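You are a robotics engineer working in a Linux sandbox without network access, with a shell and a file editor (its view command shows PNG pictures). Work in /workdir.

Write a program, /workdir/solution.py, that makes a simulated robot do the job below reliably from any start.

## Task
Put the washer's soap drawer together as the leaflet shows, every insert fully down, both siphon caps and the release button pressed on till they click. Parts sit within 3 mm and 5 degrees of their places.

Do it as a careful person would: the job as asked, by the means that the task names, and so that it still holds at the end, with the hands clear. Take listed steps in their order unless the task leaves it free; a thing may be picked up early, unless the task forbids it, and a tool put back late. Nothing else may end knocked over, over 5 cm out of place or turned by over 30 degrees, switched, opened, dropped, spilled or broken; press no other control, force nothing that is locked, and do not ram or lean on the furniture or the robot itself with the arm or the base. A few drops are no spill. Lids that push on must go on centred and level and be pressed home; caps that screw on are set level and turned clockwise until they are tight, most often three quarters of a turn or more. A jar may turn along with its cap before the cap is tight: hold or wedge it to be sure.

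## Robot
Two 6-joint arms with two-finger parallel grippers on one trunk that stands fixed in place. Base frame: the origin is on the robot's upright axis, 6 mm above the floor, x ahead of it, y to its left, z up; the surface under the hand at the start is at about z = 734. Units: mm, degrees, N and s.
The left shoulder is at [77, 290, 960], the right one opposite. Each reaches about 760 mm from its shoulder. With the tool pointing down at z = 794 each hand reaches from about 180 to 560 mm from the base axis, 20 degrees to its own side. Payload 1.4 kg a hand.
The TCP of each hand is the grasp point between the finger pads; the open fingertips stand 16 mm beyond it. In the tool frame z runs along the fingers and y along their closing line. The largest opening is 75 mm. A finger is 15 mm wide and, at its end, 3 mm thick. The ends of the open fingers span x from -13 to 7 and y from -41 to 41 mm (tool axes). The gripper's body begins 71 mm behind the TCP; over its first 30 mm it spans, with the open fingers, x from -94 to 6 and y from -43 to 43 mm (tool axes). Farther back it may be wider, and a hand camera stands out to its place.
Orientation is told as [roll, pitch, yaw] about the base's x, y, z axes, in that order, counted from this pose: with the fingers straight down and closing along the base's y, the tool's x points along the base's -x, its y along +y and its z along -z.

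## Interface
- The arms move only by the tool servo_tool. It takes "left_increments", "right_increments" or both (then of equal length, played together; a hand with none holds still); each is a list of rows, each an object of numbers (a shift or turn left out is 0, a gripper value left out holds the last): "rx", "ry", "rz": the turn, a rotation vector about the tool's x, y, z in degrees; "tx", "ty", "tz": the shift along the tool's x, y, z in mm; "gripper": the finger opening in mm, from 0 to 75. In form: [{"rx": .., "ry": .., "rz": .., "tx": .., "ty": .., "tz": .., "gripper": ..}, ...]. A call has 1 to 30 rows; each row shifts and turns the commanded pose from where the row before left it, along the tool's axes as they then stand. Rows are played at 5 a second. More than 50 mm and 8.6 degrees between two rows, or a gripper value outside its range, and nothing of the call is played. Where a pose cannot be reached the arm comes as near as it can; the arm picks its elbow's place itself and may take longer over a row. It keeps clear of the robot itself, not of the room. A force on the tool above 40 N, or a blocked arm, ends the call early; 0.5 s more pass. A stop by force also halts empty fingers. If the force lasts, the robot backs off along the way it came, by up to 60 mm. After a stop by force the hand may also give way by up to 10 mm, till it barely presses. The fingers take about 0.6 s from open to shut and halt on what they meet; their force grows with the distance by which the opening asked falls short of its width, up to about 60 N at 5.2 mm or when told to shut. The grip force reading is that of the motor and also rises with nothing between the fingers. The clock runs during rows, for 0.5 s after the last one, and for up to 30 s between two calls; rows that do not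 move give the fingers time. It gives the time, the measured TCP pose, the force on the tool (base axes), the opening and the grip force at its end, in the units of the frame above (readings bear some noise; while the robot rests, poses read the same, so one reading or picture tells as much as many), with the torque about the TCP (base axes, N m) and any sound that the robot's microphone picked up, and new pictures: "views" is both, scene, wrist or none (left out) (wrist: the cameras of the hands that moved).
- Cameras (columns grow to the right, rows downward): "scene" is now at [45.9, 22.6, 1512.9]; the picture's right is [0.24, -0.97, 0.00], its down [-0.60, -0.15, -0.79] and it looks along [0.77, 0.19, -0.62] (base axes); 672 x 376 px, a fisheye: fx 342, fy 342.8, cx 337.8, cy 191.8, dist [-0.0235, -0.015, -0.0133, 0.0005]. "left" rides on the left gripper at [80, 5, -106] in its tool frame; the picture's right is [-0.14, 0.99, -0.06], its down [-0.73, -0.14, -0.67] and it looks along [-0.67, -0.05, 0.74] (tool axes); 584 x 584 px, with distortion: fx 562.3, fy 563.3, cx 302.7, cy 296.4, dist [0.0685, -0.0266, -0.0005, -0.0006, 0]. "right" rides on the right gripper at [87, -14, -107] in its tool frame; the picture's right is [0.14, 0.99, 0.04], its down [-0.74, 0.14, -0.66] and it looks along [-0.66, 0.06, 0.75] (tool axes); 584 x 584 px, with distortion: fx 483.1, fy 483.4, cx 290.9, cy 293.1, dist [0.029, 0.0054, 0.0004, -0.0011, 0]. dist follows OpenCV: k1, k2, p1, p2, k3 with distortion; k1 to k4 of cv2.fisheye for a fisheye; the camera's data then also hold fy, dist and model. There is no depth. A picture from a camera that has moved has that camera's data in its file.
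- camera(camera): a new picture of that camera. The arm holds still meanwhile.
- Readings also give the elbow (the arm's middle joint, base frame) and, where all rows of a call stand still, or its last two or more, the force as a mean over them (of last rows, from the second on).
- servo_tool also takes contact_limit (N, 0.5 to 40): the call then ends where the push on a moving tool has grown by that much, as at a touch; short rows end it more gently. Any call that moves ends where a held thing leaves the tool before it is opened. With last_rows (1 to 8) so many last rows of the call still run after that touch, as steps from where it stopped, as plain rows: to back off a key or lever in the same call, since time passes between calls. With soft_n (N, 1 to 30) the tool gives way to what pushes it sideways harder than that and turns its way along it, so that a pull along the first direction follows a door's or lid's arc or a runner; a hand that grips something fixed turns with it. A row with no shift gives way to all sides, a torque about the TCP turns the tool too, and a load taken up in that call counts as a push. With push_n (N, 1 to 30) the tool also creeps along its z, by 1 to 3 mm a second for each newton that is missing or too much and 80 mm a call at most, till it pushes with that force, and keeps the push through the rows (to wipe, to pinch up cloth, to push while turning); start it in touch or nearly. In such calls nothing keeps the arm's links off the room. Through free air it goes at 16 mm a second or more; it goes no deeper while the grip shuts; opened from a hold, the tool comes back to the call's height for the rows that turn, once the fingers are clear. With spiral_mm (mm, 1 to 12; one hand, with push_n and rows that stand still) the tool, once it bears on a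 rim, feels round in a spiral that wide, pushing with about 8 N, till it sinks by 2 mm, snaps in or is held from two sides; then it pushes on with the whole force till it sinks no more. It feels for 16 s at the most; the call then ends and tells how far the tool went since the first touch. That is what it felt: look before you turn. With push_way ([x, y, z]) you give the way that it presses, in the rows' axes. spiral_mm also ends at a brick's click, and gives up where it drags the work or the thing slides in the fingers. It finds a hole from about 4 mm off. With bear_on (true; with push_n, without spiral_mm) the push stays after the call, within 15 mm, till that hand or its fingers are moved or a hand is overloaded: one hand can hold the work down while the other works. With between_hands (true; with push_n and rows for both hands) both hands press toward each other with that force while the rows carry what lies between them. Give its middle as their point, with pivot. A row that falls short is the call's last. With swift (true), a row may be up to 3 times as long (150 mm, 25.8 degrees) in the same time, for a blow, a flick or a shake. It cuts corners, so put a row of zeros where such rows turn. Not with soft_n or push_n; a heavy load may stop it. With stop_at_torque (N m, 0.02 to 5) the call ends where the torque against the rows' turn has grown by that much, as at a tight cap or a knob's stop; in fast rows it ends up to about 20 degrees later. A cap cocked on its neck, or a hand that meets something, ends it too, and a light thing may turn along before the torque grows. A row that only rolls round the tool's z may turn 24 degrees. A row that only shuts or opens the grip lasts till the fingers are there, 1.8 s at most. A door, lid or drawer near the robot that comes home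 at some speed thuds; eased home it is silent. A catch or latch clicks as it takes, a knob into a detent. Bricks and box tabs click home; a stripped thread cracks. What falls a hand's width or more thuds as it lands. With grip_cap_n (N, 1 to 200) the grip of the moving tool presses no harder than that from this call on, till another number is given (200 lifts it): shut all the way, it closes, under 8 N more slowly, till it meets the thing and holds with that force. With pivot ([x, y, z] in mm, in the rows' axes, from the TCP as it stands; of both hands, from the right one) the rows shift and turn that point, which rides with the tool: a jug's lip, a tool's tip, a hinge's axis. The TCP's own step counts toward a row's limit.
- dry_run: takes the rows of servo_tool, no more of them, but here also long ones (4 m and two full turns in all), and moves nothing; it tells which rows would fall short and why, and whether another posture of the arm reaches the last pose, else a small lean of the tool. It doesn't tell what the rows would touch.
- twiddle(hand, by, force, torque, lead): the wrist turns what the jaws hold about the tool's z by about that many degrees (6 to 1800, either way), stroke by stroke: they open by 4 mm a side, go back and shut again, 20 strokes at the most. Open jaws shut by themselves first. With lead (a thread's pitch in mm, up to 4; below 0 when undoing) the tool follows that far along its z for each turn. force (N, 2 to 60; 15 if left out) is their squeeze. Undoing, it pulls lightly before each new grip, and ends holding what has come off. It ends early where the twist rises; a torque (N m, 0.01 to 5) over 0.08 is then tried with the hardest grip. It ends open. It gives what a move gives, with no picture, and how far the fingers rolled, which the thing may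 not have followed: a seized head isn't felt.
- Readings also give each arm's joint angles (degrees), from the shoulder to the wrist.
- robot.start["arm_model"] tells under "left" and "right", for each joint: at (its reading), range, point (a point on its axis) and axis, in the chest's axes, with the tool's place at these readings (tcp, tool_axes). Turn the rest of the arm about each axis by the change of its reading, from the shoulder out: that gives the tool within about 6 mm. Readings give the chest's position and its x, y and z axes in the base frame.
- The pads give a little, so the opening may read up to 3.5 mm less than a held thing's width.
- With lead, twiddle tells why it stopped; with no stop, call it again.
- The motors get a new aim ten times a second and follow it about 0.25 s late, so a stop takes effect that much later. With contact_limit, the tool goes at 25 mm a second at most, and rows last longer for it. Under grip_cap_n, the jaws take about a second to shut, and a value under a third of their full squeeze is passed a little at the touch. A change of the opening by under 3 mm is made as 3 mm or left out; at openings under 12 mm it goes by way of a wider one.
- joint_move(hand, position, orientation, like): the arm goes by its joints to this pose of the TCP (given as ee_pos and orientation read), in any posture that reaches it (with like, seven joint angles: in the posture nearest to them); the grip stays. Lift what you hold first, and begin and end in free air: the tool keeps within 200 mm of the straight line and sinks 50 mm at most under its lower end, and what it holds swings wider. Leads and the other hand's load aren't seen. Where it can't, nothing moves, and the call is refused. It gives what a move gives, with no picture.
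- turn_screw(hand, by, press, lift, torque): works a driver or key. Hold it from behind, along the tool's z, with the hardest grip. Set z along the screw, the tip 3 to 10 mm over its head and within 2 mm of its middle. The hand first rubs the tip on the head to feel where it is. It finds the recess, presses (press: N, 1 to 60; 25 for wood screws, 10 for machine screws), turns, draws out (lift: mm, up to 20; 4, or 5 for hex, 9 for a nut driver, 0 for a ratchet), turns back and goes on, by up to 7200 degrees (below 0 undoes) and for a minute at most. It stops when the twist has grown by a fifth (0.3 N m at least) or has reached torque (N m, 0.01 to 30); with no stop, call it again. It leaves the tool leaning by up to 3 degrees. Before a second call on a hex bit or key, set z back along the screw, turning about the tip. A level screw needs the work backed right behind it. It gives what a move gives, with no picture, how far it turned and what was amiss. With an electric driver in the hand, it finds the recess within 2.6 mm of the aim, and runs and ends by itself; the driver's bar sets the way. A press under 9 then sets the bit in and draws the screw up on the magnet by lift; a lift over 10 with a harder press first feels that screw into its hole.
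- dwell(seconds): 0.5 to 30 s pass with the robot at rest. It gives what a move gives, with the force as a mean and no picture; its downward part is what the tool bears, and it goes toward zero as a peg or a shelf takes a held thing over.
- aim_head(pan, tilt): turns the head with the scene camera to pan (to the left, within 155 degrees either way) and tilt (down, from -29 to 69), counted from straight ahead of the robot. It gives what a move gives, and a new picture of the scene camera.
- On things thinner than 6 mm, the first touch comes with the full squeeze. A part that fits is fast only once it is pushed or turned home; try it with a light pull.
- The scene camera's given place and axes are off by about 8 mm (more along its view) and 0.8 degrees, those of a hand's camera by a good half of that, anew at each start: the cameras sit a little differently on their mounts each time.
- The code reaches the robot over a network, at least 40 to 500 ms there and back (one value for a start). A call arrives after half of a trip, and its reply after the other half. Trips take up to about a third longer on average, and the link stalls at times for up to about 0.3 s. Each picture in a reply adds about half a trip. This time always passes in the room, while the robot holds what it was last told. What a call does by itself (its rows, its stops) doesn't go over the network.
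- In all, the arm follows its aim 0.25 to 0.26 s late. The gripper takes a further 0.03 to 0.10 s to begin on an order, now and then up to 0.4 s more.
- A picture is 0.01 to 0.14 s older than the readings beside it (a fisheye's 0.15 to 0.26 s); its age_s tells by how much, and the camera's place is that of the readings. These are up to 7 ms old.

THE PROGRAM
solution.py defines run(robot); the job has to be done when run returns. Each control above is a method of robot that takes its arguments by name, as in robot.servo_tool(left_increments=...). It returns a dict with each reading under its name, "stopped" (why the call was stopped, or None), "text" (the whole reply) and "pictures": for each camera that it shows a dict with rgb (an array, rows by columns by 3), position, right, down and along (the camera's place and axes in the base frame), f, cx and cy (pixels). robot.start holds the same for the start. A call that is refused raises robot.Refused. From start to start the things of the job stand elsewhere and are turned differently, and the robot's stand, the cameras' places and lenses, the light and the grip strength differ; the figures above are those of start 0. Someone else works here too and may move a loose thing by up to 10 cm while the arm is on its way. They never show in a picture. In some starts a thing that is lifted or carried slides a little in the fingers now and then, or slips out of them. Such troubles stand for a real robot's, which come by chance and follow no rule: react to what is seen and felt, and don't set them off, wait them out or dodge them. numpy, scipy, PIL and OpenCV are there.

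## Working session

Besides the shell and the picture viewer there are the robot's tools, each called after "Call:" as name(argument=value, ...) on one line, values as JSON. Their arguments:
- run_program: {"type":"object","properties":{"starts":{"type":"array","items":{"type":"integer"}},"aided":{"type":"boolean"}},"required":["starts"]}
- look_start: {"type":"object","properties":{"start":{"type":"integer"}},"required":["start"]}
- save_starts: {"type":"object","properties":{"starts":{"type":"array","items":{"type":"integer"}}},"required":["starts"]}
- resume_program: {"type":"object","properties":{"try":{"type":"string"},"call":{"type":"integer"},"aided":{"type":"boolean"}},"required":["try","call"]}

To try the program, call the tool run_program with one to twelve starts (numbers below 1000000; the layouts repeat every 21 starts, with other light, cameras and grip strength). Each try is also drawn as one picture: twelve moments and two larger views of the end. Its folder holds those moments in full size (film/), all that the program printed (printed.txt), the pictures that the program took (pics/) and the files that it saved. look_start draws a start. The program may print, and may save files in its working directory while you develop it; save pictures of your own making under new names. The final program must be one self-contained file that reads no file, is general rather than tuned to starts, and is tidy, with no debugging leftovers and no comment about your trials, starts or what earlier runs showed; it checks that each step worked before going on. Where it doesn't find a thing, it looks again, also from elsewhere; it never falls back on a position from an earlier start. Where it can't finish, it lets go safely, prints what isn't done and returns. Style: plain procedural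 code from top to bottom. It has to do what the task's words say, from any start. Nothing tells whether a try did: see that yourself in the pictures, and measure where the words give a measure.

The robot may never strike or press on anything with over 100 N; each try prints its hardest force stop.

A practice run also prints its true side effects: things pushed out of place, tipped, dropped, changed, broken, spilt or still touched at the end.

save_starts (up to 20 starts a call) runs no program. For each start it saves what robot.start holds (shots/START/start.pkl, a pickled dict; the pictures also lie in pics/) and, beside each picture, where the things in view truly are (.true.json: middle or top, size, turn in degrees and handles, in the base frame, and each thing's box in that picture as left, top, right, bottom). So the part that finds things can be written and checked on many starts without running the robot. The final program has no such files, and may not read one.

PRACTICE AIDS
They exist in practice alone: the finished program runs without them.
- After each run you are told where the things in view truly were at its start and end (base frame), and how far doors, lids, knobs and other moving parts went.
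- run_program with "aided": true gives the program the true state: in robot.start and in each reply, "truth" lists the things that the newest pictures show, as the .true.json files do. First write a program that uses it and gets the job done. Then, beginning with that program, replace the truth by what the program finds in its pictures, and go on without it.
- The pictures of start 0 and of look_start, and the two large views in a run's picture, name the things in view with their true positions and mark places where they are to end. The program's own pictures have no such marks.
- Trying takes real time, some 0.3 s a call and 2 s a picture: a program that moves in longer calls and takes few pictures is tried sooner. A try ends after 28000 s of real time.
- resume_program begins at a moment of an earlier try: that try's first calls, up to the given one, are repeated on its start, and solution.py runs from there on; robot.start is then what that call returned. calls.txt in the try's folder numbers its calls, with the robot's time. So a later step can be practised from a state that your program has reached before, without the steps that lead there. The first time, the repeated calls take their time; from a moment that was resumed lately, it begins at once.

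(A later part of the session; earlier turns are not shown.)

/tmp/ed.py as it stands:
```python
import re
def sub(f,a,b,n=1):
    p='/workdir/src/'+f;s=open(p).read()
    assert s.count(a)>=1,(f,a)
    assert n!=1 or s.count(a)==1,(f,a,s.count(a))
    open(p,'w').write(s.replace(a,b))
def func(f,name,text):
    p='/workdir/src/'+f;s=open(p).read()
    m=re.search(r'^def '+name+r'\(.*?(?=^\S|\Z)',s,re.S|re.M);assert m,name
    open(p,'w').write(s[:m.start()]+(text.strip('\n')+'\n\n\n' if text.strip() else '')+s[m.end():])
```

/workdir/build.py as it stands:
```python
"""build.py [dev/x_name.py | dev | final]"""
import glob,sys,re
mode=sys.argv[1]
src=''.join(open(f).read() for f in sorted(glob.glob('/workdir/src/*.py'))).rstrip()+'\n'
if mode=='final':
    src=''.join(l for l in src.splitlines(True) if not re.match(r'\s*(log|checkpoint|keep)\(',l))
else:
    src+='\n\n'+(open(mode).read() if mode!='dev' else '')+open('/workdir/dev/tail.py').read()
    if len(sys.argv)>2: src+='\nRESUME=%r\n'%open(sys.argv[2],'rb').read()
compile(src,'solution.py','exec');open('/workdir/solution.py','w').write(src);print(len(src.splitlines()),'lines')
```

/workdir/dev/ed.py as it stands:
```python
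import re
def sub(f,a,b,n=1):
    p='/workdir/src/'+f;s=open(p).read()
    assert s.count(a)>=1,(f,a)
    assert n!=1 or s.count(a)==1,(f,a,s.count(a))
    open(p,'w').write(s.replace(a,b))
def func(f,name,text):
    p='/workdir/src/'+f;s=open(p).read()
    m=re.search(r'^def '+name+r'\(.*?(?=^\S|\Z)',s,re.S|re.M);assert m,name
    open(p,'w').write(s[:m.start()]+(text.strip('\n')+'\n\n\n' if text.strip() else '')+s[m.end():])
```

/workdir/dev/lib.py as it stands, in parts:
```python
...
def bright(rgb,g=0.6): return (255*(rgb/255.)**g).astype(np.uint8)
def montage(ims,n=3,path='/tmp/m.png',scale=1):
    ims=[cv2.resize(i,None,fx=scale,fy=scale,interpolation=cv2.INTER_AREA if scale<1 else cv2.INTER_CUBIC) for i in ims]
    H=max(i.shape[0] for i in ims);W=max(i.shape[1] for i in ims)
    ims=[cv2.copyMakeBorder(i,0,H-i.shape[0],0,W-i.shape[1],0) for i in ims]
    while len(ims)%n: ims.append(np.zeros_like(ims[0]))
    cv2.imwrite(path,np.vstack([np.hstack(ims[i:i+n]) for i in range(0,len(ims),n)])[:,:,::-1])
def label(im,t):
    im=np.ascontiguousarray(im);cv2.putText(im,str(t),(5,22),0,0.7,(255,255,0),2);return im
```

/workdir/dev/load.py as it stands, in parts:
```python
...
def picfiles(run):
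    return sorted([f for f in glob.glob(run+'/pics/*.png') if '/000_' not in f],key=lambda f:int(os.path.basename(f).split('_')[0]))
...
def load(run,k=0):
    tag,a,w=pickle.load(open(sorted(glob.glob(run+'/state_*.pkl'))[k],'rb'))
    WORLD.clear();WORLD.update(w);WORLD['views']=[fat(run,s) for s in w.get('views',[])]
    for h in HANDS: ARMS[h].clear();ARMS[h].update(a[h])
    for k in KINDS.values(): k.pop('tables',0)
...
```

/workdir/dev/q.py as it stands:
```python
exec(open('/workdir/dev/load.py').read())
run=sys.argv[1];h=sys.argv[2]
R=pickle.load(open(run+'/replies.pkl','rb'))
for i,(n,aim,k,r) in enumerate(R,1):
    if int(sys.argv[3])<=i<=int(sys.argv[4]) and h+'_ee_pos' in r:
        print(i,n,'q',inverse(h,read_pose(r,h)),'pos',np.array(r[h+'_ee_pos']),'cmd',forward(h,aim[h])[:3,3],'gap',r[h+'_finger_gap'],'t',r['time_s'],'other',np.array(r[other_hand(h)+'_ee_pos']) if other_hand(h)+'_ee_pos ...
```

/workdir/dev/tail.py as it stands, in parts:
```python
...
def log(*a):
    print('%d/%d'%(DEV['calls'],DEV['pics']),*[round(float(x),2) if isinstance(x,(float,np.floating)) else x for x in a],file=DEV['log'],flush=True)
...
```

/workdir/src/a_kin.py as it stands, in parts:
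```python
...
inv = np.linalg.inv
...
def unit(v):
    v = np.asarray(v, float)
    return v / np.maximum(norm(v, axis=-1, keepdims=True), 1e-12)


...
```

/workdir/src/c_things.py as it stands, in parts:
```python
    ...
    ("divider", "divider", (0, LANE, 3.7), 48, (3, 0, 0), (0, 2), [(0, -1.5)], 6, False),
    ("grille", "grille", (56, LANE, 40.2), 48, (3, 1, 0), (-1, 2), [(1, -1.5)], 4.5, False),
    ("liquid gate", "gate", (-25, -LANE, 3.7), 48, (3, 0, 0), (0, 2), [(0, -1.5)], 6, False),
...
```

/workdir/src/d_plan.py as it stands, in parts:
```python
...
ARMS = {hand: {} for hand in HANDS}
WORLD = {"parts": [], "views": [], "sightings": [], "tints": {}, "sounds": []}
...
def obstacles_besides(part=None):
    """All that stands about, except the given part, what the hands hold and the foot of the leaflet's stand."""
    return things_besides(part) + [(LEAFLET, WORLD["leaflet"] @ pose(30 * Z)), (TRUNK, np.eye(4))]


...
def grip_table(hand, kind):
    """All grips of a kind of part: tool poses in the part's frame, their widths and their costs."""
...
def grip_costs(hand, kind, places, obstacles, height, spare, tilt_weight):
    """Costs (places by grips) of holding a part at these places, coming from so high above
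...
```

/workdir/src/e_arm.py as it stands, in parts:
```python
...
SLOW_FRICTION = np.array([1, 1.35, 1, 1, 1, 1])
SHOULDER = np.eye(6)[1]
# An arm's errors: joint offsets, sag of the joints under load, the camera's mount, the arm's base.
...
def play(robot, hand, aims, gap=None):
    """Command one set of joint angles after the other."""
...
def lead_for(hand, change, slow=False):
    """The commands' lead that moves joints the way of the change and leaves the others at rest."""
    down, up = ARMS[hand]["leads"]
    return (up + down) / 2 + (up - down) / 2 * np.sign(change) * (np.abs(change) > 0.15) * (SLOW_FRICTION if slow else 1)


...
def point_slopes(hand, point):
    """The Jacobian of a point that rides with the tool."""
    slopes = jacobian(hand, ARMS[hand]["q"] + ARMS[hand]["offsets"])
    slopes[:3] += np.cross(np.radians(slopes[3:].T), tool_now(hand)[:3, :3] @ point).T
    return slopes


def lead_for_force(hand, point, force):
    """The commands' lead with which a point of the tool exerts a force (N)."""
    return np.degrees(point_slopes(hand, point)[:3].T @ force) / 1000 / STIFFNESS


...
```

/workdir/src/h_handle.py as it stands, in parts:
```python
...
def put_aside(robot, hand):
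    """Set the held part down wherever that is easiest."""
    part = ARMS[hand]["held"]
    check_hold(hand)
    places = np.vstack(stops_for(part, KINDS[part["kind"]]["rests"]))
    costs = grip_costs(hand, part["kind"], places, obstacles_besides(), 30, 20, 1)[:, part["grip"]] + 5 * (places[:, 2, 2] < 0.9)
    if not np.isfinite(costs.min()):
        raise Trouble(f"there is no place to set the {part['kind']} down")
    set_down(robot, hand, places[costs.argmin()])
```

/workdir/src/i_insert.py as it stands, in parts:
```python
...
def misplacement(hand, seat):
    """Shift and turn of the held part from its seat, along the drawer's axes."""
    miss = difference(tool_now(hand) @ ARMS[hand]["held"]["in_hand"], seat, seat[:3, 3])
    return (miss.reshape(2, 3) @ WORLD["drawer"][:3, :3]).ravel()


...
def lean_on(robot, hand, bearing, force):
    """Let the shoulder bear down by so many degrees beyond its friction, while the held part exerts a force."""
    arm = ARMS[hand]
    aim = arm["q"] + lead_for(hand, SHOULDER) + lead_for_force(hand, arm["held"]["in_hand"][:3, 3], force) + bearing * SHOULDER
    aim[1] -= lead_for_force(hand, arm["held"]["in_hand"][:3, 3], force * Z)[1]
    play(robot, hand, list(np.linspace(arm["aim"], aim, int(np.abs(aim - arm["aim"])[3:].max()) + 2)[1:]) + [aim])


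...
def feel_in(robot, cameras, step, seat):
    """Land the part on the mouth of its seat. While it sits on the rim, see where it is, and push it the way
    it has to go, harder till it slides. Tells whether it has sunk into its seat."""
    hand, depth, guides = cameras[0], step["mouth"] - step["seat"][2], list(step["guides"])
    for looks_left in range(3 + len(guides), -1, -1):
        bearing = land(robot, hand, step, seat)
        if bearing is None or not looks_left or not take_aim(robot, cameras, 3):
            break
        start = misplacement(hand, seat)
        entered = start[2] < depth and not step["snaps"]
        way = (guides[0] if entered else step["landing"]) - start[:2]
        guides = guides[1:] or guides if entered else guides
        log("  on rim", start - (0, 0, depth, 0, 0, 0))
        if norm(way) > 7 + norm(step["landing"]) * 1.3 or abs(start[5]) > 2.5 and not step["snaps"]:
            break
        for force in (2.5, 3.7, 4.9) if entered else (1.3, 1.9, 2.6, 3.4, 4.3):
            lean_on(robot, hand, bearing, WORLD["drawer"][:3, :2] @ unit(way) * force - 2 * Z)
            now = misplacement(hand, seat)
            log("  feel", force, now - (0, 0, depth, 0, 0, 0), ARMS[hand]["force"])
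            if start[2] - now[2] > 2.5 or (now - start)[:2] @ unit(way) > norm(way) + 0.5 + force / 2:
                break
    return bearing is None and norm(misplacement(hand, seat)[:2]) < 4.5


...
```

```bash
cd /workdir && cat > dev/stats.py <<'EOF'
import glob,re,sys,collections
S=collections.defaultdict(list)
for f in sorted(sum([glob.glob('runs/%s*/log.txt'%p) for p in sys.argv[1:]],[])):
    name=None;n=r=0
    for l in open(f):
        if 'lined up' in l: n+=.5
        if 'on rim' in l: r+=1
        m=re.search(r'RESULT ([a-z ]+?) [\dN]',l)
        if m: S[m.group(1)].append((int(n),r,f[5:-8]));n=r=0
for k,v in S.items(): print(k,len(v),sorted(collections.Counter(a for a,b,c in v).items()),'rims',sorted(collections.Counter(b for a,b,c in v).items()),[c for a,b,c in v if b>5])
EOF
python dev/stats.py 028 030 031 032; grep -E "PLAN|TROUBLE|RESULT|lined up|on rim|lift" runs/032_start2036/log.txt | cut -c1-130 | grep -B3 -A1 "on rim" | head -50
```

```text
first siphon cap 41 [(1, 41)] rims [(0, 35), (1, 6)] []
second siphon cap 39 [(1, 39)] rims [(0, 32), (1, 7)] []
divider 39 [(1, 37), (2, 2)] rims [(0, 26), (1, 9), (2, 1), (4, 2), (6, 1)] ['032_start2031']
grille 38 [(1, 29), (2, 5), (3, 3), (5, 1)] rims [(0, 1), (1, 20), (2, 5), (4, 3), (5, 3), (6, 1), (8, 2), (9, 2), (17, 1)] ['028_start260', '031_start2018', '031_start2021', '031_start2036', '032_start2036', '032_start3017']
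liquid gate 39 [(1, 38), (2, 1)] rims [(0, 32), (1, 6), (3, 1)] []
strainer 39 [(1, 39)] rims [(1, 38), (2, 1)] []
release button 38 [(1, 38)] rims [(0, 25), (1, 12), (2, 1)] []
front panel 37 [(1, 32), (2, 4), (6, 1)] rims [(2, 31), (3, 2), (8, 3), (32, 1)] ['028_start293', '030_start1014', '032_start2031', '032_start3006']
242/48 lift [-0.1 -0.9 -2.2]
249/50 lined up [ 0.1 -0.2  0.   0.2 -1.   0.1] [-0.6  2.7  8.7 -0.   0.  -0.1]
251/52 lined up [-0.1  0.2  0.   0.2 -0.9  0.2] [-0.2  2.8  8.3  0.1 -0.1 -0.2]
257/54   on rim [-0.7  2.7 -0.   2.2  0.8 -0.3]
263/56   on rim [ 0.3  0.3 -0.4  1.8  0.3  0.8]
269/58   on rim [ 0.1  0.3 -0.4  1.7  0.3  0.8]
275/60   on rim [ 0.3  0.3 -0.6  1.7  0.1  0.8]
281/60 lift [-1.2 -0.3 -3.4]
286/62 lined up [-1.4 -0.1  0.   0.4 -0.6 -0. ] [-0.2  2.7  3.8 -0.1 -0.3  0. ]
289/64 lined up [-0.6 -0.3  0.   0.5 -0.5 -0.1] [-0.5  2.1  4.3 -0.  -0.4  0.1]
294/66   on rim [-1.5  3.  -0.4  2.4  0.5  0.1]
300/68   on rim [-0.   0.6 -1.   2.1 -0.   1.1]
306/70   on rim [-0.1  0.6 -0.9  2.1 -0.1  1.1]
312/72   on rim [ 0.1  0.6 -1.   2.1 -0.1  1. ]
318/72 lift [-0.4 -1.3 -2.1]
323/74 lined up [ 0.5 -0.7  0.   0.3 -0.8 -0.2] [-1.   1.3  5.4 -0.1 -0.2  0.2]
326/76 lined up [-0.1 -0.3  0.   0.7 -0.4 -0.2] [-0.5  1.8  5.1  0.2 -0.6  0.2]
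330/78   on rim [-1.6  2.7 -0.6  2.5  0.4  0.1]
336/80   on rim [-0.3  0.8 -1.2  2.5 -0.1  1.2]
342/82   on rim [-0.3  0.8 -1.1  2.5 -0.1  1.2]
348/84   on rim [-0.3  0.8 -1.1  2.5 -0.1  1.2]
354/84 lift [-0.7 -0.4 -2.1]
359/86 lined up [ 1.2  0.1  0.   0.5 -0.9  0.3] [-0.2  0.5  5.3 -0.2 -0.4 -0.3]
362/88 lined up [-0.  -0.6  0.   0.9 -0.3  0. ] [-0.9  1.7  5.   0.3 -0.8  0. ]
366/90   on rim [-1.1  2.1 -0.8  2.5  0.1 -0.1]
372/92   on rim [-0.2  0.2 -1.1  2.3 -0.1  0.6]
378/94   on rim [-0.   0.2 -1.1  2.3 -0.2  0.6]
384/96   on rim [ 0.3  0.2 -1.3  2.3 -0.3  0.6]
390/96 lift [-0.2 -0.7 -2.5]
396/98 lined up [-0.8 -0.4  0.   0.6 -0.1 -0.2] [-0.6  2.6  5.3  0.5 -0.5  0.3]
402/100 lined up [ 0.7 -0.2  0.   1.  -0.6 -0.1] [-0.4  0.8  4.4 -0.1 -0.9  0.2]
406/102   on rim [ 0.   1.4 -0.8  2.2 -0.   0.1]
419/104 RESULT grille 0.7 [-0.3  0.9  0.1 -0.1  0.1  0. ] []
--
466/114 lift [ 0.2 -0.2 -2.9]
473/116 lined up [ 0.1 -0.5  0.   0.3 -1.1  0.1] [-1.   2.2  6.3 -0.2 -0.1 -0.1]
476/118 lined up [-0.4  0.2  0.   0.9 -0.8 -0. ] [-0.2  1.9  4.1 -0.3 -0.7  0. ]
480/120   on rim [ 0.   2.6 -0.9  2.4  2.1 -0.2]
496/122 RESULT strainer 0.63 [-0.1 -0.5 -0.5 -0.2 -0.1 -0.2] []
--
509/124 lift [-0.2 -0.3 -2.3]
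515/126 lined up [-0.3 -1.3  0.  -0.  -0.9 -0.1] [-1.7  2.8  6.6  0.   0.2  0.1]
519/128 lined up [-0.2  0.   0.   0.6 -0.8 -0.2] [-0.4  2.9  7.3  0.2 -0.4  0.2]
524/130   on rim [ 0.5  0.5 -1.5 -0.8 -0.5  0.1]
538/132 RESULT release button 0.73 [ 0.   0.2 -0.6 -0.1 -0.1  0. ] ['snap']
--
549/134 lift [-0.7  0.2 -3.8]
556/136 lined up [ 1.2 -0.   0.  -0.5 -0.8  0.1] [ 0.2 -0.8  1.6 -0.6  0.4 -0.2]
560/138 lined up [-0.2  0.6  0.  -0.3 -0.6  0. ] [ 0.9  0.7  1.8 -0.4  0.2 -0. ]
564/140   on rim [ -3.  -12.   -1.8   4.3   0.4   0.3]
```

```bash
cd /workdir && awk -F/ '$1>=289 && $1<=312' runs/032_start2036/log.txt | grep -v drawer | cut -c1-130; python dev/q.py runs/032_start2036 right 289 304 | cut -c1-150; grep "PLAN grille" runs/032_start2036/log.txt; ls runs/032_start2036/state*
```

```text
289/64 lined up [-0.6 -0.3  0.   0.5 -0.5 -0.1] [-0.5  2.1  4.3 -0.  -0.4  0.1]
290/64   land 1.1 [-1.8  3.   0.5  2.6  0.5  0.1] [-0.3 -1.5  1.3]
291/64   land 1.1 [-1.3  2.3 -0.9  2.4  0.4  0.2] [-3.5  0.1  2.8]
292/64   land 1.1 [-1.5  2.3 -1.   2.4  0.4  0.2] [-1.7 -1.2  2.9]
294/66 in hand 2 0.73 860 [ 0.7  0.  -2.5 -0.1  0.8  0. ]
294/66   on rim [-1.5  3.  -0.4  2.4  0.5  0.1]
295/66   feel 2.5 [ 0.5  1.2 -1.2  2.   0.1  0.2] [-1.7  0.4  4. ]
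296/66   feel 3.7 [ 1.5  0.2 -1.5  1.9 -0.1  0.5] [1.4 0.9 6.4]
297/66   feel 4.9 [ 3.1 -1.1 -1.9  1.6 -0.3  0.9] [0.9 0.6 6.2]
298/66   land 1.1 [ 0.4  0.8 -1.1  2.2 -0.1  1. ] [-3.1  0.4  3.5]
300/68 in hand 2 0.76 812 [ 0.7  0.1 -2.5 -0.1  0.7  0. ]
300/68   on rim [-0.   0.6 -1.   2.1 -0.   1.1]
301/68   feel 2.5 [ 0.8 -1.2 -1.4  1.7 -0.2  1.1] [2.5 0.1 6.1]
302/68   feel 3.7 [ 1.7 -1.5 -1.6  1.6 -0.3  1. ] [-2.2  0.9  5.4]
303/68   feel 4.9 [ 1.8 -1.9 -1.6  1.5 -0.3  1.1] [3.9 0.6 6.1]
304/68   land 1.1 [-0.3  0.3 -1.2  2.  -0.   1.1] [-3.8 -1.3  4.3]
306/70 in hand 2 0.75 808 [ 0.7  0.1 -2.6 -0.1  0.7  0. ]
306/70   on rim [-0.1  0.6 -0.9  2.1 -0.1  1.1]
307/70   feel 2.5 [ 0.7 -1.2 -0.9  1.7 -0.3  1.2] [-2.3 -0.4  4.4]
308/70   feel 3.7 [ 2.2 -1.2 -1.4  1.6 -0.4  1.1] [ 0.1 -0.5  4.8]
309/70   feel 4.9 [ 3.2 -1.5 -1.4  1.6 -0.4  1. ] [2.2 1.9 5.7]
310/70   land 1.1 [ 1.1  0.9 -0.8  2.1 -0.1  1. ] [-1.5 -0.7  3.8]
312/72 in hand 2 0.75 815 [ 0.7  0.1 -2.5 -0.1  0.7  0. ]
312/72   on rim [ 0.1  0.6 -1.   2.1 -0.1  1. ]
289 servo_tool q [ 10.4  49.7  70.   57.3  10.3 -98.4] pos [ 521.4 -141.8  832.1] cmd [ 519.9 -140.7  832.9] gap 11.0 t 576.8 other [349.8 -44.7 945.2
290 servo_tool q [ 10.5  50.2  70.   57.3  10.2 -98.4] pos [ 520.5 -141.4  828.4] cmd [ 518.4 -141.   815.8] gap 11.0 t 577.9 other [349.8 -44.7 945.2
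291 servo_tool q [ 10.4  50.3  70.   57.3  10.2 -98.3] pos [ 519.8 -141.9  827. ] cmd [ 514.9 -143.4  809.4] gap 11.0 t 579.2 other [349.8 -44.7 945.2
292 servo_tool q [ 10.5  50.3  70.   57.3  10.2 -98.4] pos [ 519.8 -141.7  826.9] cmd [ 514.2 -143.9  808.1] gap 11.0 t 580.4 other [349.8 -44.7 945.2
295 servo_tool q [ 10.4  50.3  70.   57.7   9.8 -98.2] pos [ 518.2 -143.6  826.2] cmd [ 497.6 -150.7  802.7] gap 11.0 t 583.9 other [349.8 -44.7 945.2
296 servo_tool q [ 10.3  50.3  70.1  57.9   9.7 -97.8] pos [ 517.3 -144.6  825.9] cmd [ 487.9 -155.9  800.3] gap 11.0 t 585.5 other [349.8 -44.7 945.2
297 servo_tool q [ 10.2  50.5  69.9  58.4   9.5 -97.2] pos [ 516.1 -146.1  825.5] cmd [ 478.9 -160.3  798.5] gap 11.0 t 586.8 other [349.8 -44.7 945.2
298 servo_tool q [ 10.5  50.3  70.   57.8   9.6 -97.4] pos [ 517.7 -143.5  826.3] cmd [ 510.7 -148.   806.8] gap 11.0 t 589.2 other [349.9 -44.7 945.2
301 servo_tool q [ 10.4  50.3  70.   58.2   9.5 -97.3] pos [ 516.  -144.3  825.9] cmd [ 494.9 -151.8  802.5] gap 11.0 t 592.5 other [349.8 -44.7 945.2
302 servo_tool q [ 10.4  50.3  70.   58.2   9.4 -97.3] pos [ 515.8 -145.2  825.7] cmd [ 484.9 -155.6  800.5] gap 11.0 t 594.0 other [349.8 -44.7 945.2
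303 servo_tool q [ 10.4  50.3  70.   58.4   9.4 -97.3] pos [ 515.4 -145.3  825.7] cmd [ 476.3 -159.5  798.9] gap 11.0 t 595.4 other [349.8 -44.7 945.2
304 servo_tool q [ 10.5  50.4  69.9  57.9   9.6 -97.4] pos [ 517.4 -143.2  826.1] cmd [ 510.  -147.2  807.1] gap 11.0 t 597.7 other [349.8 -44.7 945.2
234/47 PLAN grille grille right True False 38.0 [10, 10] [ 555.  -414.1  757.9] [ 523.5 -141.1  798.1]
runs/032_start2036/state_0029.pkl
runs/032_start2036/state_0060.pkl
runs/032_start2036/state_0101.pkl
runs/032_start2036/state_0120.pkl
runs/032_start2036/state_0140.pkl
runs/032_start2036/state_0182.pkl
runs/032_start2036/state_0232.pkl
runs/032_start2036/state_0419.pkl
runs/032_start2036/state_0456.pkl
runs/032_start2036/state_0496.pkl
runs/032_start2036/state_0538.pkl
```

```bash
cd /workdir && python - <<'EOF'
exec(open('dev/ed.py').read())
func('i_insert.py','lean_on','''def lean_on(robot, hand, bearing, force, twist=0.0):
    """Let the shoulder bear down by so many degrees beyond its friction, while the held part exerts a force
    and is twisted about the upright by so many degrees."""
    arm, point = ARMS[hand], ARMS[hand]["held"]["in_hand"][:3, 3]
    change = bearing * SHOULDER + twist / point_slopes(hand, point)[5, 5] * ROLL
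    aim = arm["q"] + change + lead_for(hand, change) + lead_for_force(hand, point, force)
    aim[1] -= lead_for_force(hand, point, force * Z)[1]
    play(robot, hand, list(np.linspace(arm["aim"], aim, int(np.abs(aim - arm["aim"])[3:].max()) + 2)[1:]) + [aim])
''')
sub('e_arm.py','SHOULDER = np.eye(6)[1]','SHOULDER, ROLL = np.eye(6)[[1, 5]]')
sub('i_insert.py','''        start = misplacement(hand, seat)
        entered''','''        start = now = misplacement(hand, seat)
        entered''')
sub('i_insert.py','''            lean_on(robot, hand, bearing, WORLD["drawer"][:3, :2] @ unit(way) * force - 2 * Z)
''','''            twist = 0 if step["snaps"] else np.clip(1.4 * (step["tilt"][2] - now[5]), -1.2, 1.2)
            lean_on(robot, hand, bearing, WORLD["drawer"][:3, :2] @ unit(way) * force - 2 * Z, twist)
''')
sub('c_things.py','48, (3, 1, 0), (-1, 2)','48, (3, 1, -0.3), (-1, 2)')
EOF
for s in 3006 3009 3015; do echo == $s; grep -E "PLAN|TROUBLE|DROP|drop|!!|inspect" runs/032_start$s/log.txt | cut -c1-170 | tail -22; done
```

```text
== 3006
381/80 inspect grille 0.72 [ 0.1  0.  -0.1 -0.  -0.  -0. ]
381/80 TROUBLE the grille cannot be gripped where it lies
383/81 inspect grille 0.72 [ 0.  0. -0.  0.  0.  0.]
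383/81 TROUBLE the grille cannot be gripped where it lies
385/82 inspect grille 0.72 [ 0.  0. -0.  0. -0. -0.]
385/82 TROUBLE the grille cannot be gripped where it lies
387/83 inspect gate 0.71 [ 0.3 -0.1 -0.3  0.  -0.1  0.1]
387/83 PLAN liquid gate gate left True False 29.0 [-5, -5] [506.7 233.3 758.5] [417.6  53.1 762.1]
460/101 inspect strainer 0.68 [-0.4  0.2  0.2 -0.  -0.   0. ]
460/101 PLAN strainer strainer right True False 30.0 [-5, -5] [ 471.5 -273.3  757.6] [427.  -56.  761.4]
469/102 DROP strainer 0.56
474/102 TROUBLE the strainer is not where it should be
481/105 inspect strainer 0.67 [-0.6 -0.4  0.1 -0.1 -0.1 -0.7]
483/106 inspect strainer 0.66 [-0.  -0.  -0.   0.  -0.1  0. ]
483/106 PLAN strainer strainer right True False 30.0 [-5, -5] [ 446.2 -150.6  757.8] [427.  -56.  761.4]
522/116 inspect button 0.7 [-1.3 -2.3 -0.1 -0.  -0.  -0.1]
522/116 PLAN release button button right True False 46.0 [0, 0] [ 399.8 -227.8  758.1] [459.9 -96.9 794.9]
554/121 !! None ['heard: snap']
563/124 inspect panel 0.71 [-0.4  0.8 -0.5  0.1 -0.3 -0.1]
563/124 PLAN front panel panel left False False 40.0 [-5, 5] [545.6 352.4 762.3] [275.1  -5.1 746.4]
583/127 inspect panel 0.56 [ 4.6 -1.5 -0.1 -0.3 -0.3  0.3]
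583/127 PLAN front panel panel left True False 40.0 [0, 0] [275.3   0.5 746.3] [438.8 147.7 759.2]
== 3009
190/52 inspect cap 0.65 [ 0.  -0.  -0.  -0.   0.   0.1]
190/52 TROUBLE the second siphon cap cannot be gripped where it lies
192/53 inspect cap 0.66 [-0.   0.   0.   0.  -0.   0.2]
194/54 inspect cap 0.63 [ 0.  -0.  -0.  -0.   0.  -0.1]
196/55 inspect cap 0.65 [ 0.   0.   0.  -0.   0.  -0.1]
196/55 TROUBLE the second siphon cap cannot be gripped where it lies
198/56 inspect cap 0.65 [ 0.   0.1  0.1 -0.   0.  -0. ]
200/57 inspect cap 0.63 [ 0.   0.   0.  -0.   0.  -0.2]
202/58 inspect cap 0.65 [-0.   0.1  0.1 -0.   0.   0.2]
202/58 TROUBLE the second siphon cap cannot be gripped where it lies
204/59 inspect cap 0.66 [-0.  -0.1  0.   0.  -0.   0.2]
206/60 inspect cap 0.64 [ 0.  -0.  -0.1  0.  -0.  -0.1]
208/61 inspect cap 0.66 [-0. -0. -0.  0. -0.  0.]
208/61 TROUBLE the second siphon cap cannot be gripped where it lies
210/62 inspect cap 0.67 [-0.   0.1  0.1 -0.   0.   0.1]
212/63 inspect cap 0.63 [ 0.   0.   0.  -0.   0.  -0.1]
214/64 inspect cap 0.65 [-0.   0.1  0.1 -0.   0.  -0. ]
214/64 TROUBLE the second siphon cap cannot be gripped where it lies
216/65 inspect cap 0.67 [ 0.  0.  0.  0. -0. -0.]
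218/66 inspect cap 0.64 [ 0.  -0.  -0.  -0.   0.  -0.1]
220/67 inspect cap 0.67 [ 0. -0. -0. -0.  0. -0.]
220/67 TROUBLE the second siphon cap cannot be gripped where it lies
== 3015
386/86 TROUBLE the button is not where it should be
393/89 inspect button 0.72 [ 1.8 -0.6 -0.1 -0.  -0.   4.3]
395/90 inspect button 0.73 [ 0.  -0.  -0.2 -0.  -0.  -3.6]
395/90 PLAN release button button right True False 46.0 [0, 0] [ 476.3 -378.1  742.7] [ 497.2 -223.   780. ]
423/95 !! None ['heard: snap']
432/98 inspect panel 0.65 [-1.1 -2.3 -0.3 -0.  -0.1  0.5]
432/98 PLAN front panel panel left True False 40.0 [-23, -25] [466.7 235.5 741.8] [512.5  22.  744.3]
438/99 !! stopped in row 2 (left hand): the held thing left the tool; the commanded pose is now the measured one []
438/99 TROUBLE the left arm was stopped: stopped in row 2 (left hand): the held thing left the tool; the commanded pose is now the measured one
442/100 inspect panel 0.66 [ 4.  -0.3  0.5 -0.1 -0.1 -0.6]
442/100 PLAN front panel panel left True False 40.0 [-25, -25] [455.3 235.2 742.1] [512.5  22.  744.3]
453/101 DROP panel 0.51
457/101 TROUBLE the panel is not where it should be
464/104 inspect panel 0.72 [-0.1  0.   0.4 -0.8  0.7 -0.3]
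466/105 inspect panel 0.73 [-0.2  0.1  0.3 -0.1  0.3 -0. ]
466/105 PLAN front panel panel left True True 75.0 [-21, 0] [468.2 125.9 757.4] [512.5  22.  744.3]
560/122 TROUBLE the right hand cannot reach its goal
560/122 TROUBLE the right hand cannot reach its goal
560/122 TROUBLE the right hand cannot reach its goal
560/122 TROUBLE the right hand cannot reach its goal
560/122 TROUBLE the right hand cannot reach its goal
560/122 TROUBLE the right hand cannot reach its goal
```

```bash
cd /workdir && cat dev/x_d.py dev/show.py | head -70; awk -F/ '$1>=466' runs/032_start3015/log.txt | grep -v -E "drawer (left|right)" | cut -c1-140 | head -90
```

```text
DROP=set();DROPPED=set();_take=take;_plan_taking=plan_taking;LEAN={}
PLAIN=[(506.8,-106.5),(480,-8.7),(491.2,-91.6)]
def plan_taking(part):
    if part['kind'] not in LEAN: return _plan_taking(part)
    P=part['pose'];part['pose']=nudged(P,np.r_[0,0,0,-LEAN[part['kind']]*Y],apply(P,KINDS[part['kind']]['grips'][0][0]))
    r=_plan_taking(part);part['pose']=P;log('LEAN',part['kind'],LEAN.pop(part['kind']),P[:3,0]);return r
def take(robot,part,move):
    _take(robot,part,move)
    if part['kind'] in DROP and part['kind'] not in DROPPED:
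        DROPPED.add(part['kind']);h=move['hand']
        a=tool_now(h);b=move['target']@inv(part['in_hand']);b[2,3]=a[2,3]+35;a[2,3]+=35;f=RNG.uniform(0,.8)
        q=joints_for(h,nudged(a,difference(b,a,a[:3,3])*f,a[:3,3]))
        if q is not None: travel(robot,h,q)
        log('DROP',part['kind'],f)
        play(robot,h,[ARMS[h]['aim']]*2,part['width']+10);play(robot,h,[ARMS[h]['aim']]*2,0)
def run(robot):
    global RNG
    get_bearings(robot);RNG=np.random.default_rng(int(WORLD['station by head'][0]*100))
    if norm(WORLD['station by head'][:2]-np.array(PLAIN),axis=1).min()>1.5:
        DROP.update(RNG.choice(sorted(KINDS),3,replace=False).tolist());LEAN.update(panel=14)
    survey(robot);find_parts(robot)
    for step in STEPS:
        try: do_step(robot,step)
        except Trouble as e:
            print('FAILED',step['name'],e);log('FAILED',e)
            for p in WORLD['parts']:
                if p['kind']==step['kind']: p['done']=True
            if step['kind']=='cap': break
    for h in HANDS: travel(robot,h,parked(h))
def resume(robot,tag):
    do_step(robot,[s for s in STEPS if s['name']==tag][0])
"""show.py run call [call...]  : draws kept fits"""
exec(open('/workdir/dev/load.py').read())
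run=sys.argv[1] if '/' in sys.argv[1] else sorted(glob.glob('runs/*_start'+sys.argv[1]))[-1];ims=[];CR=int(os.environ.get('C',400));SC=int(os.environ.get('S',1))
for k in pickle.load(open(run+'/kept.pkl','rb')):
    if k[0]=='track' and str(k[1]) in sys.argv[2:]:
        S=KINDS[k[2]]['shape']
        for s in k[3]: ims.append(label(draw(fat(run,s),[(S,k[4]['pose'])]+[(S,k[5])]*int(os.environ.get('G',1)),SC,CR),'%d %.2f'%(k[1],k[4]['merit'])))
    if k[0]=='drawer' and 'd%d'%k[1] in sys.argv[2:]: ims.append(label(cv2.resize(draw(fat(run,k[2]),[(DRAWER,k[3]['pose'])]),(CR,CR),interpolation=cv2.INTER_AREA),k[1]))
for a in sys.argv[2:]:
    if a[0]=='p': ims.append(label(cv2.resize(bright(cv2.imread(picfiles(run)[int(a[1:])-1])[::-1,::-1,::-1]),(CR,CR),interpolation=cv2.INTER_AREA),a))
montage(ims,min(len(ims),int(os.environ.get('N',4))))
466/105   registered 0.69 646 [-0.1  0.3 -0.2  0.   0.  -0.1]
466/105 inspect panel 0.73 [-0.2  0.1  0.3 -0.1  0.3 -0. ]
466/105    end 1 0.94 0.68
466/105   plan cost 18.11
466/105 PLAN front panel panel left True True 75.0 [-21, 0] [468.2 125.9 757.4] [512.5  22.  744.3]
468/106   registered 0.61 625 [-0.7 -2.  -0.1  0.2 -0.1 -0.1]
468/106 take panel 0.66 284 [ 0.2 -0.1  0.   0.9 -0.5  0.2]
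472/106   descend [ 1.2  1.4 -0.6] 0
476/106 gripped 66.0 [-0.9  0.3  0.2 -0.7  0.8  0.1]
478/106 lift [-0.4  0.4 -3.6]
482/107 in hand 1 0.37 267 [-0.   0.2  0.9  0.  -2.1  0. ]
482/107 in hand 1 0.37 269 [-0.5  0.2  1.2  0.  -1.8  0. ]
483/108 offered 0.63 478 [-1.1  1.8  2.   1.4  2.3 -1.3]
493/108 gripped 13.2 [ 1.8 -3.6 -0.3  3.1 -1.8  1.7]
500/110 in hand 2 0.47 645 [ 4.9 -0.2  4.4  0.1 -3.1  0. ]
500/110 in hand 2 0.47 645 [ 4.9 -0.2  4.5  0.1 -3.2  0. ]
507/110 lined up [ 0.8 -0.5  0.   0.5 -0.   0. ] [-0.1 -1.1 -1.5 -0.1 -0.6  0. ]
509/112 in hand 2 0.48 623 [ 5.2 -0.1  5.3  0.2 -4.1  0. ]
509/112 in hand 2 0.48 621 [ 5.5 -0.1  5.5  0.2 -4.4  0. ]
517/112 lined up [ 0.5 -1.   0.   0.2 -0.2  0. ] [-0.6 -0.9 -1.5 -0.3 -0.3 -0. ]
518/112   land 1.1 [ -4.2 -14.1  -3.    4.4  -0.2   0.5] [0.1 0.2 6.4]
519/112   land 1.1 [ -4.4 -14.9  -3.7   4.4  -0.3   0.6] [-0.5  0.   6.4]
521/114 in hand 2 0.52 616 [ 4.8 -0.2  5.3  0.2 -4.3  0. ]
521/114   on rim [ -3.1 -12.6  -1.5   5.   -0.5   0.5]
522/114   feel 2.5 [  2.5 -13.4  -5.5   4.9  -1.3   0.3] [-0.8  2.   6. ]
523/114   land 1.1 [ -0.3 -16.4  -8.2   4.5  -1.2   0.6] [-1.8  0.1  6.6]
525/114 lift [-1.5 -1.9 -0.1]
529/116 in hand 2 0.5 644 [  5.3  -0.1   5.    0.1 -10.3   0. ]
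537/116 lined up [-0.7 -0.7  0.   1.2  0.8 -0.2] [ 0.3 -0.3 -4.3  0.5 -1.5  0.3]
539/118 in hand 2 0.52 587 [  5.6  -0.1   6.    0.1 -12.7   0. ]
547/118 lined up [-0.9 -0.3  0.  -0.2 -0.1  0.1] [ 0.1  0.5 -1.9 -0.2  0.  -0.1]
548/118   land 1.1 [ -2.9 -13.2  -5.5   4.4   0.    0.4] [-0.5  0.7  5.4]
549/118   land 1.1 [ -3.2 -13.9  -6.    4.3   0.    0.4] [-0.5  0.2  6.2]
551/120 in hand 2 0.47 581 [  5.4  -0.2   5.8   0.1 -15.5   0. ]
551/120 in hand 2 0.47 581 [  5.6  -0.1   6.2   0.1 -15.8   0. ]
551/120   on rim [-2.4 -9.1 -1.9  7.5 -0.1  0.3]
552/120   feel 2.5 [  4.3 -18.4 -14.2   5.6  -1.5   0.5] [-3.2 -0.9  3.7]
553/120   land 1.1 [  0.8 -19.9 -18.7   5.4  -0.9   0.5] [0.2 0.9 6.2]
555/120 lift [-4.2 -4.8  0.2]
560/122 in hand 2 0.65 554 [  4.9  -0.1   6.9   0.1 -28.8  -0. ]
560/122 TROUBLE the right hand cannot reach its goal
560/122 TROUBLE the right hand cannot reach its goal
560/122 TROUBLE the right hand cannot reach its goal
560/122 TROUBLE the right hand cannot reach its goal
560/122 TROUBLE the right hand cannot reach its goal
560/122 TROUBLE the right hand cannot reach its goal
560/122 FAILED the right hand cannot reach its goal
```

```bash
cd /workdir && python - <<'EOF'
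exec(open('dev/ed.py').read())
sub('h_handle.py','''    costs = grip_costs(hand, part["kind"], places, obstacles_besides(), 30, 20, 1)[:, part["grip"]] + 5 * (places[:, 2, 2] < 0.9)
''','''    slip = grip_table(hand, part["kind"])[0][part["grip"]] @ part["in_hand"]
    costs = grip_costs(hand, part["kind"], places @ inv(slip), obstacles_besides(), 30, 20, 1)[:, part["grip"]]
    costs += 5 * (places[:, 2, 2] < 0.9)
''')
EOF
grep -E "PLAN|DROP" runs/032_start3009/log.txt | cut -c1-150; grep -E "PLAN grille|DROP" runs/032_start3006/log.txt | cut -c1-150; python - <<'EOF'
exec(open('/workdir/dev/load.py').read())
ims=[]
for run,ps in (('runs/032_start3009',(65,66,67)),('runs/032_start3006',(78,80,81))):
    for p in ps: ims.append(label(cv2.resize(bright(cv2.imread(picfiles(run)[p-1])[::-1,::-1,::-1]),(400,400),interpolation=cv2.INTER_AREA),p))
montage(ims,3)
EOF
```

```text
31/14 PLAN first siphon cap cap right False False 34.0 [-30, -30] [ 563.8 -120.9  765.8] [ 337.  -152.1  754. ]
48/15 DROP cap 0.28
70/24 PLAN first siphon cap cap left False False 42.0 [-15, -15] [404.3 123.4 765.9] [347.  152.1 754. ]
99/30 PLAN first siphon cap cap right False False 42.0 [-45, 35] [343.6 155.9 754. ] [ 330.  -136.7  746.3]
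128/36 PLAN first siphon cap cap left True False 42.0 [-20, -20] [ 323.8 -137.9  746.3] [498.    6.7 765.8]
54/15 DROP cap 0.18
340/67 PLAN grille grille right True False 38.0 [-20, -20] [ 558.6 -224.3  757.6] [482.9 -22.6 798.6]
351/68 DROP grille 0.72
469/102 DROP strainer 0.56
```

View /tmp/m.png

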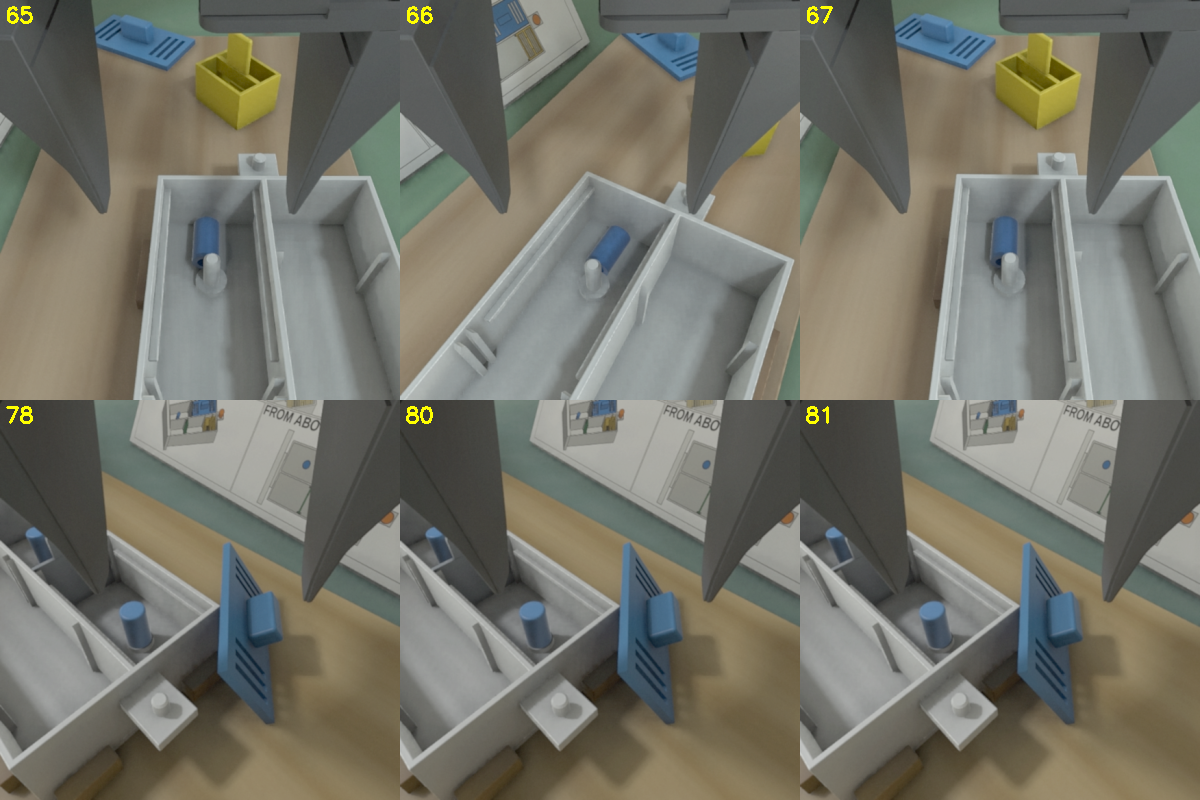

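```bash
cd /workdir && python build.py dev/x_a.py && cat dev/x_a.py && python -c "import solution" && rm -rf /tmp/src_bak9 && cp -r src /tmp/src_bak9
```

```text
2258 lines
ONLY=None
def resume(robot,tag):
    for a in ARMS.values(): a.setdefault('mend',(np.zeros(3),np.zeros(6)))
    names=[s['name'] for s in STEPS]
    for n in ONLY or range(names.index(tag),8): do_step(robot,STEPS[n])
```

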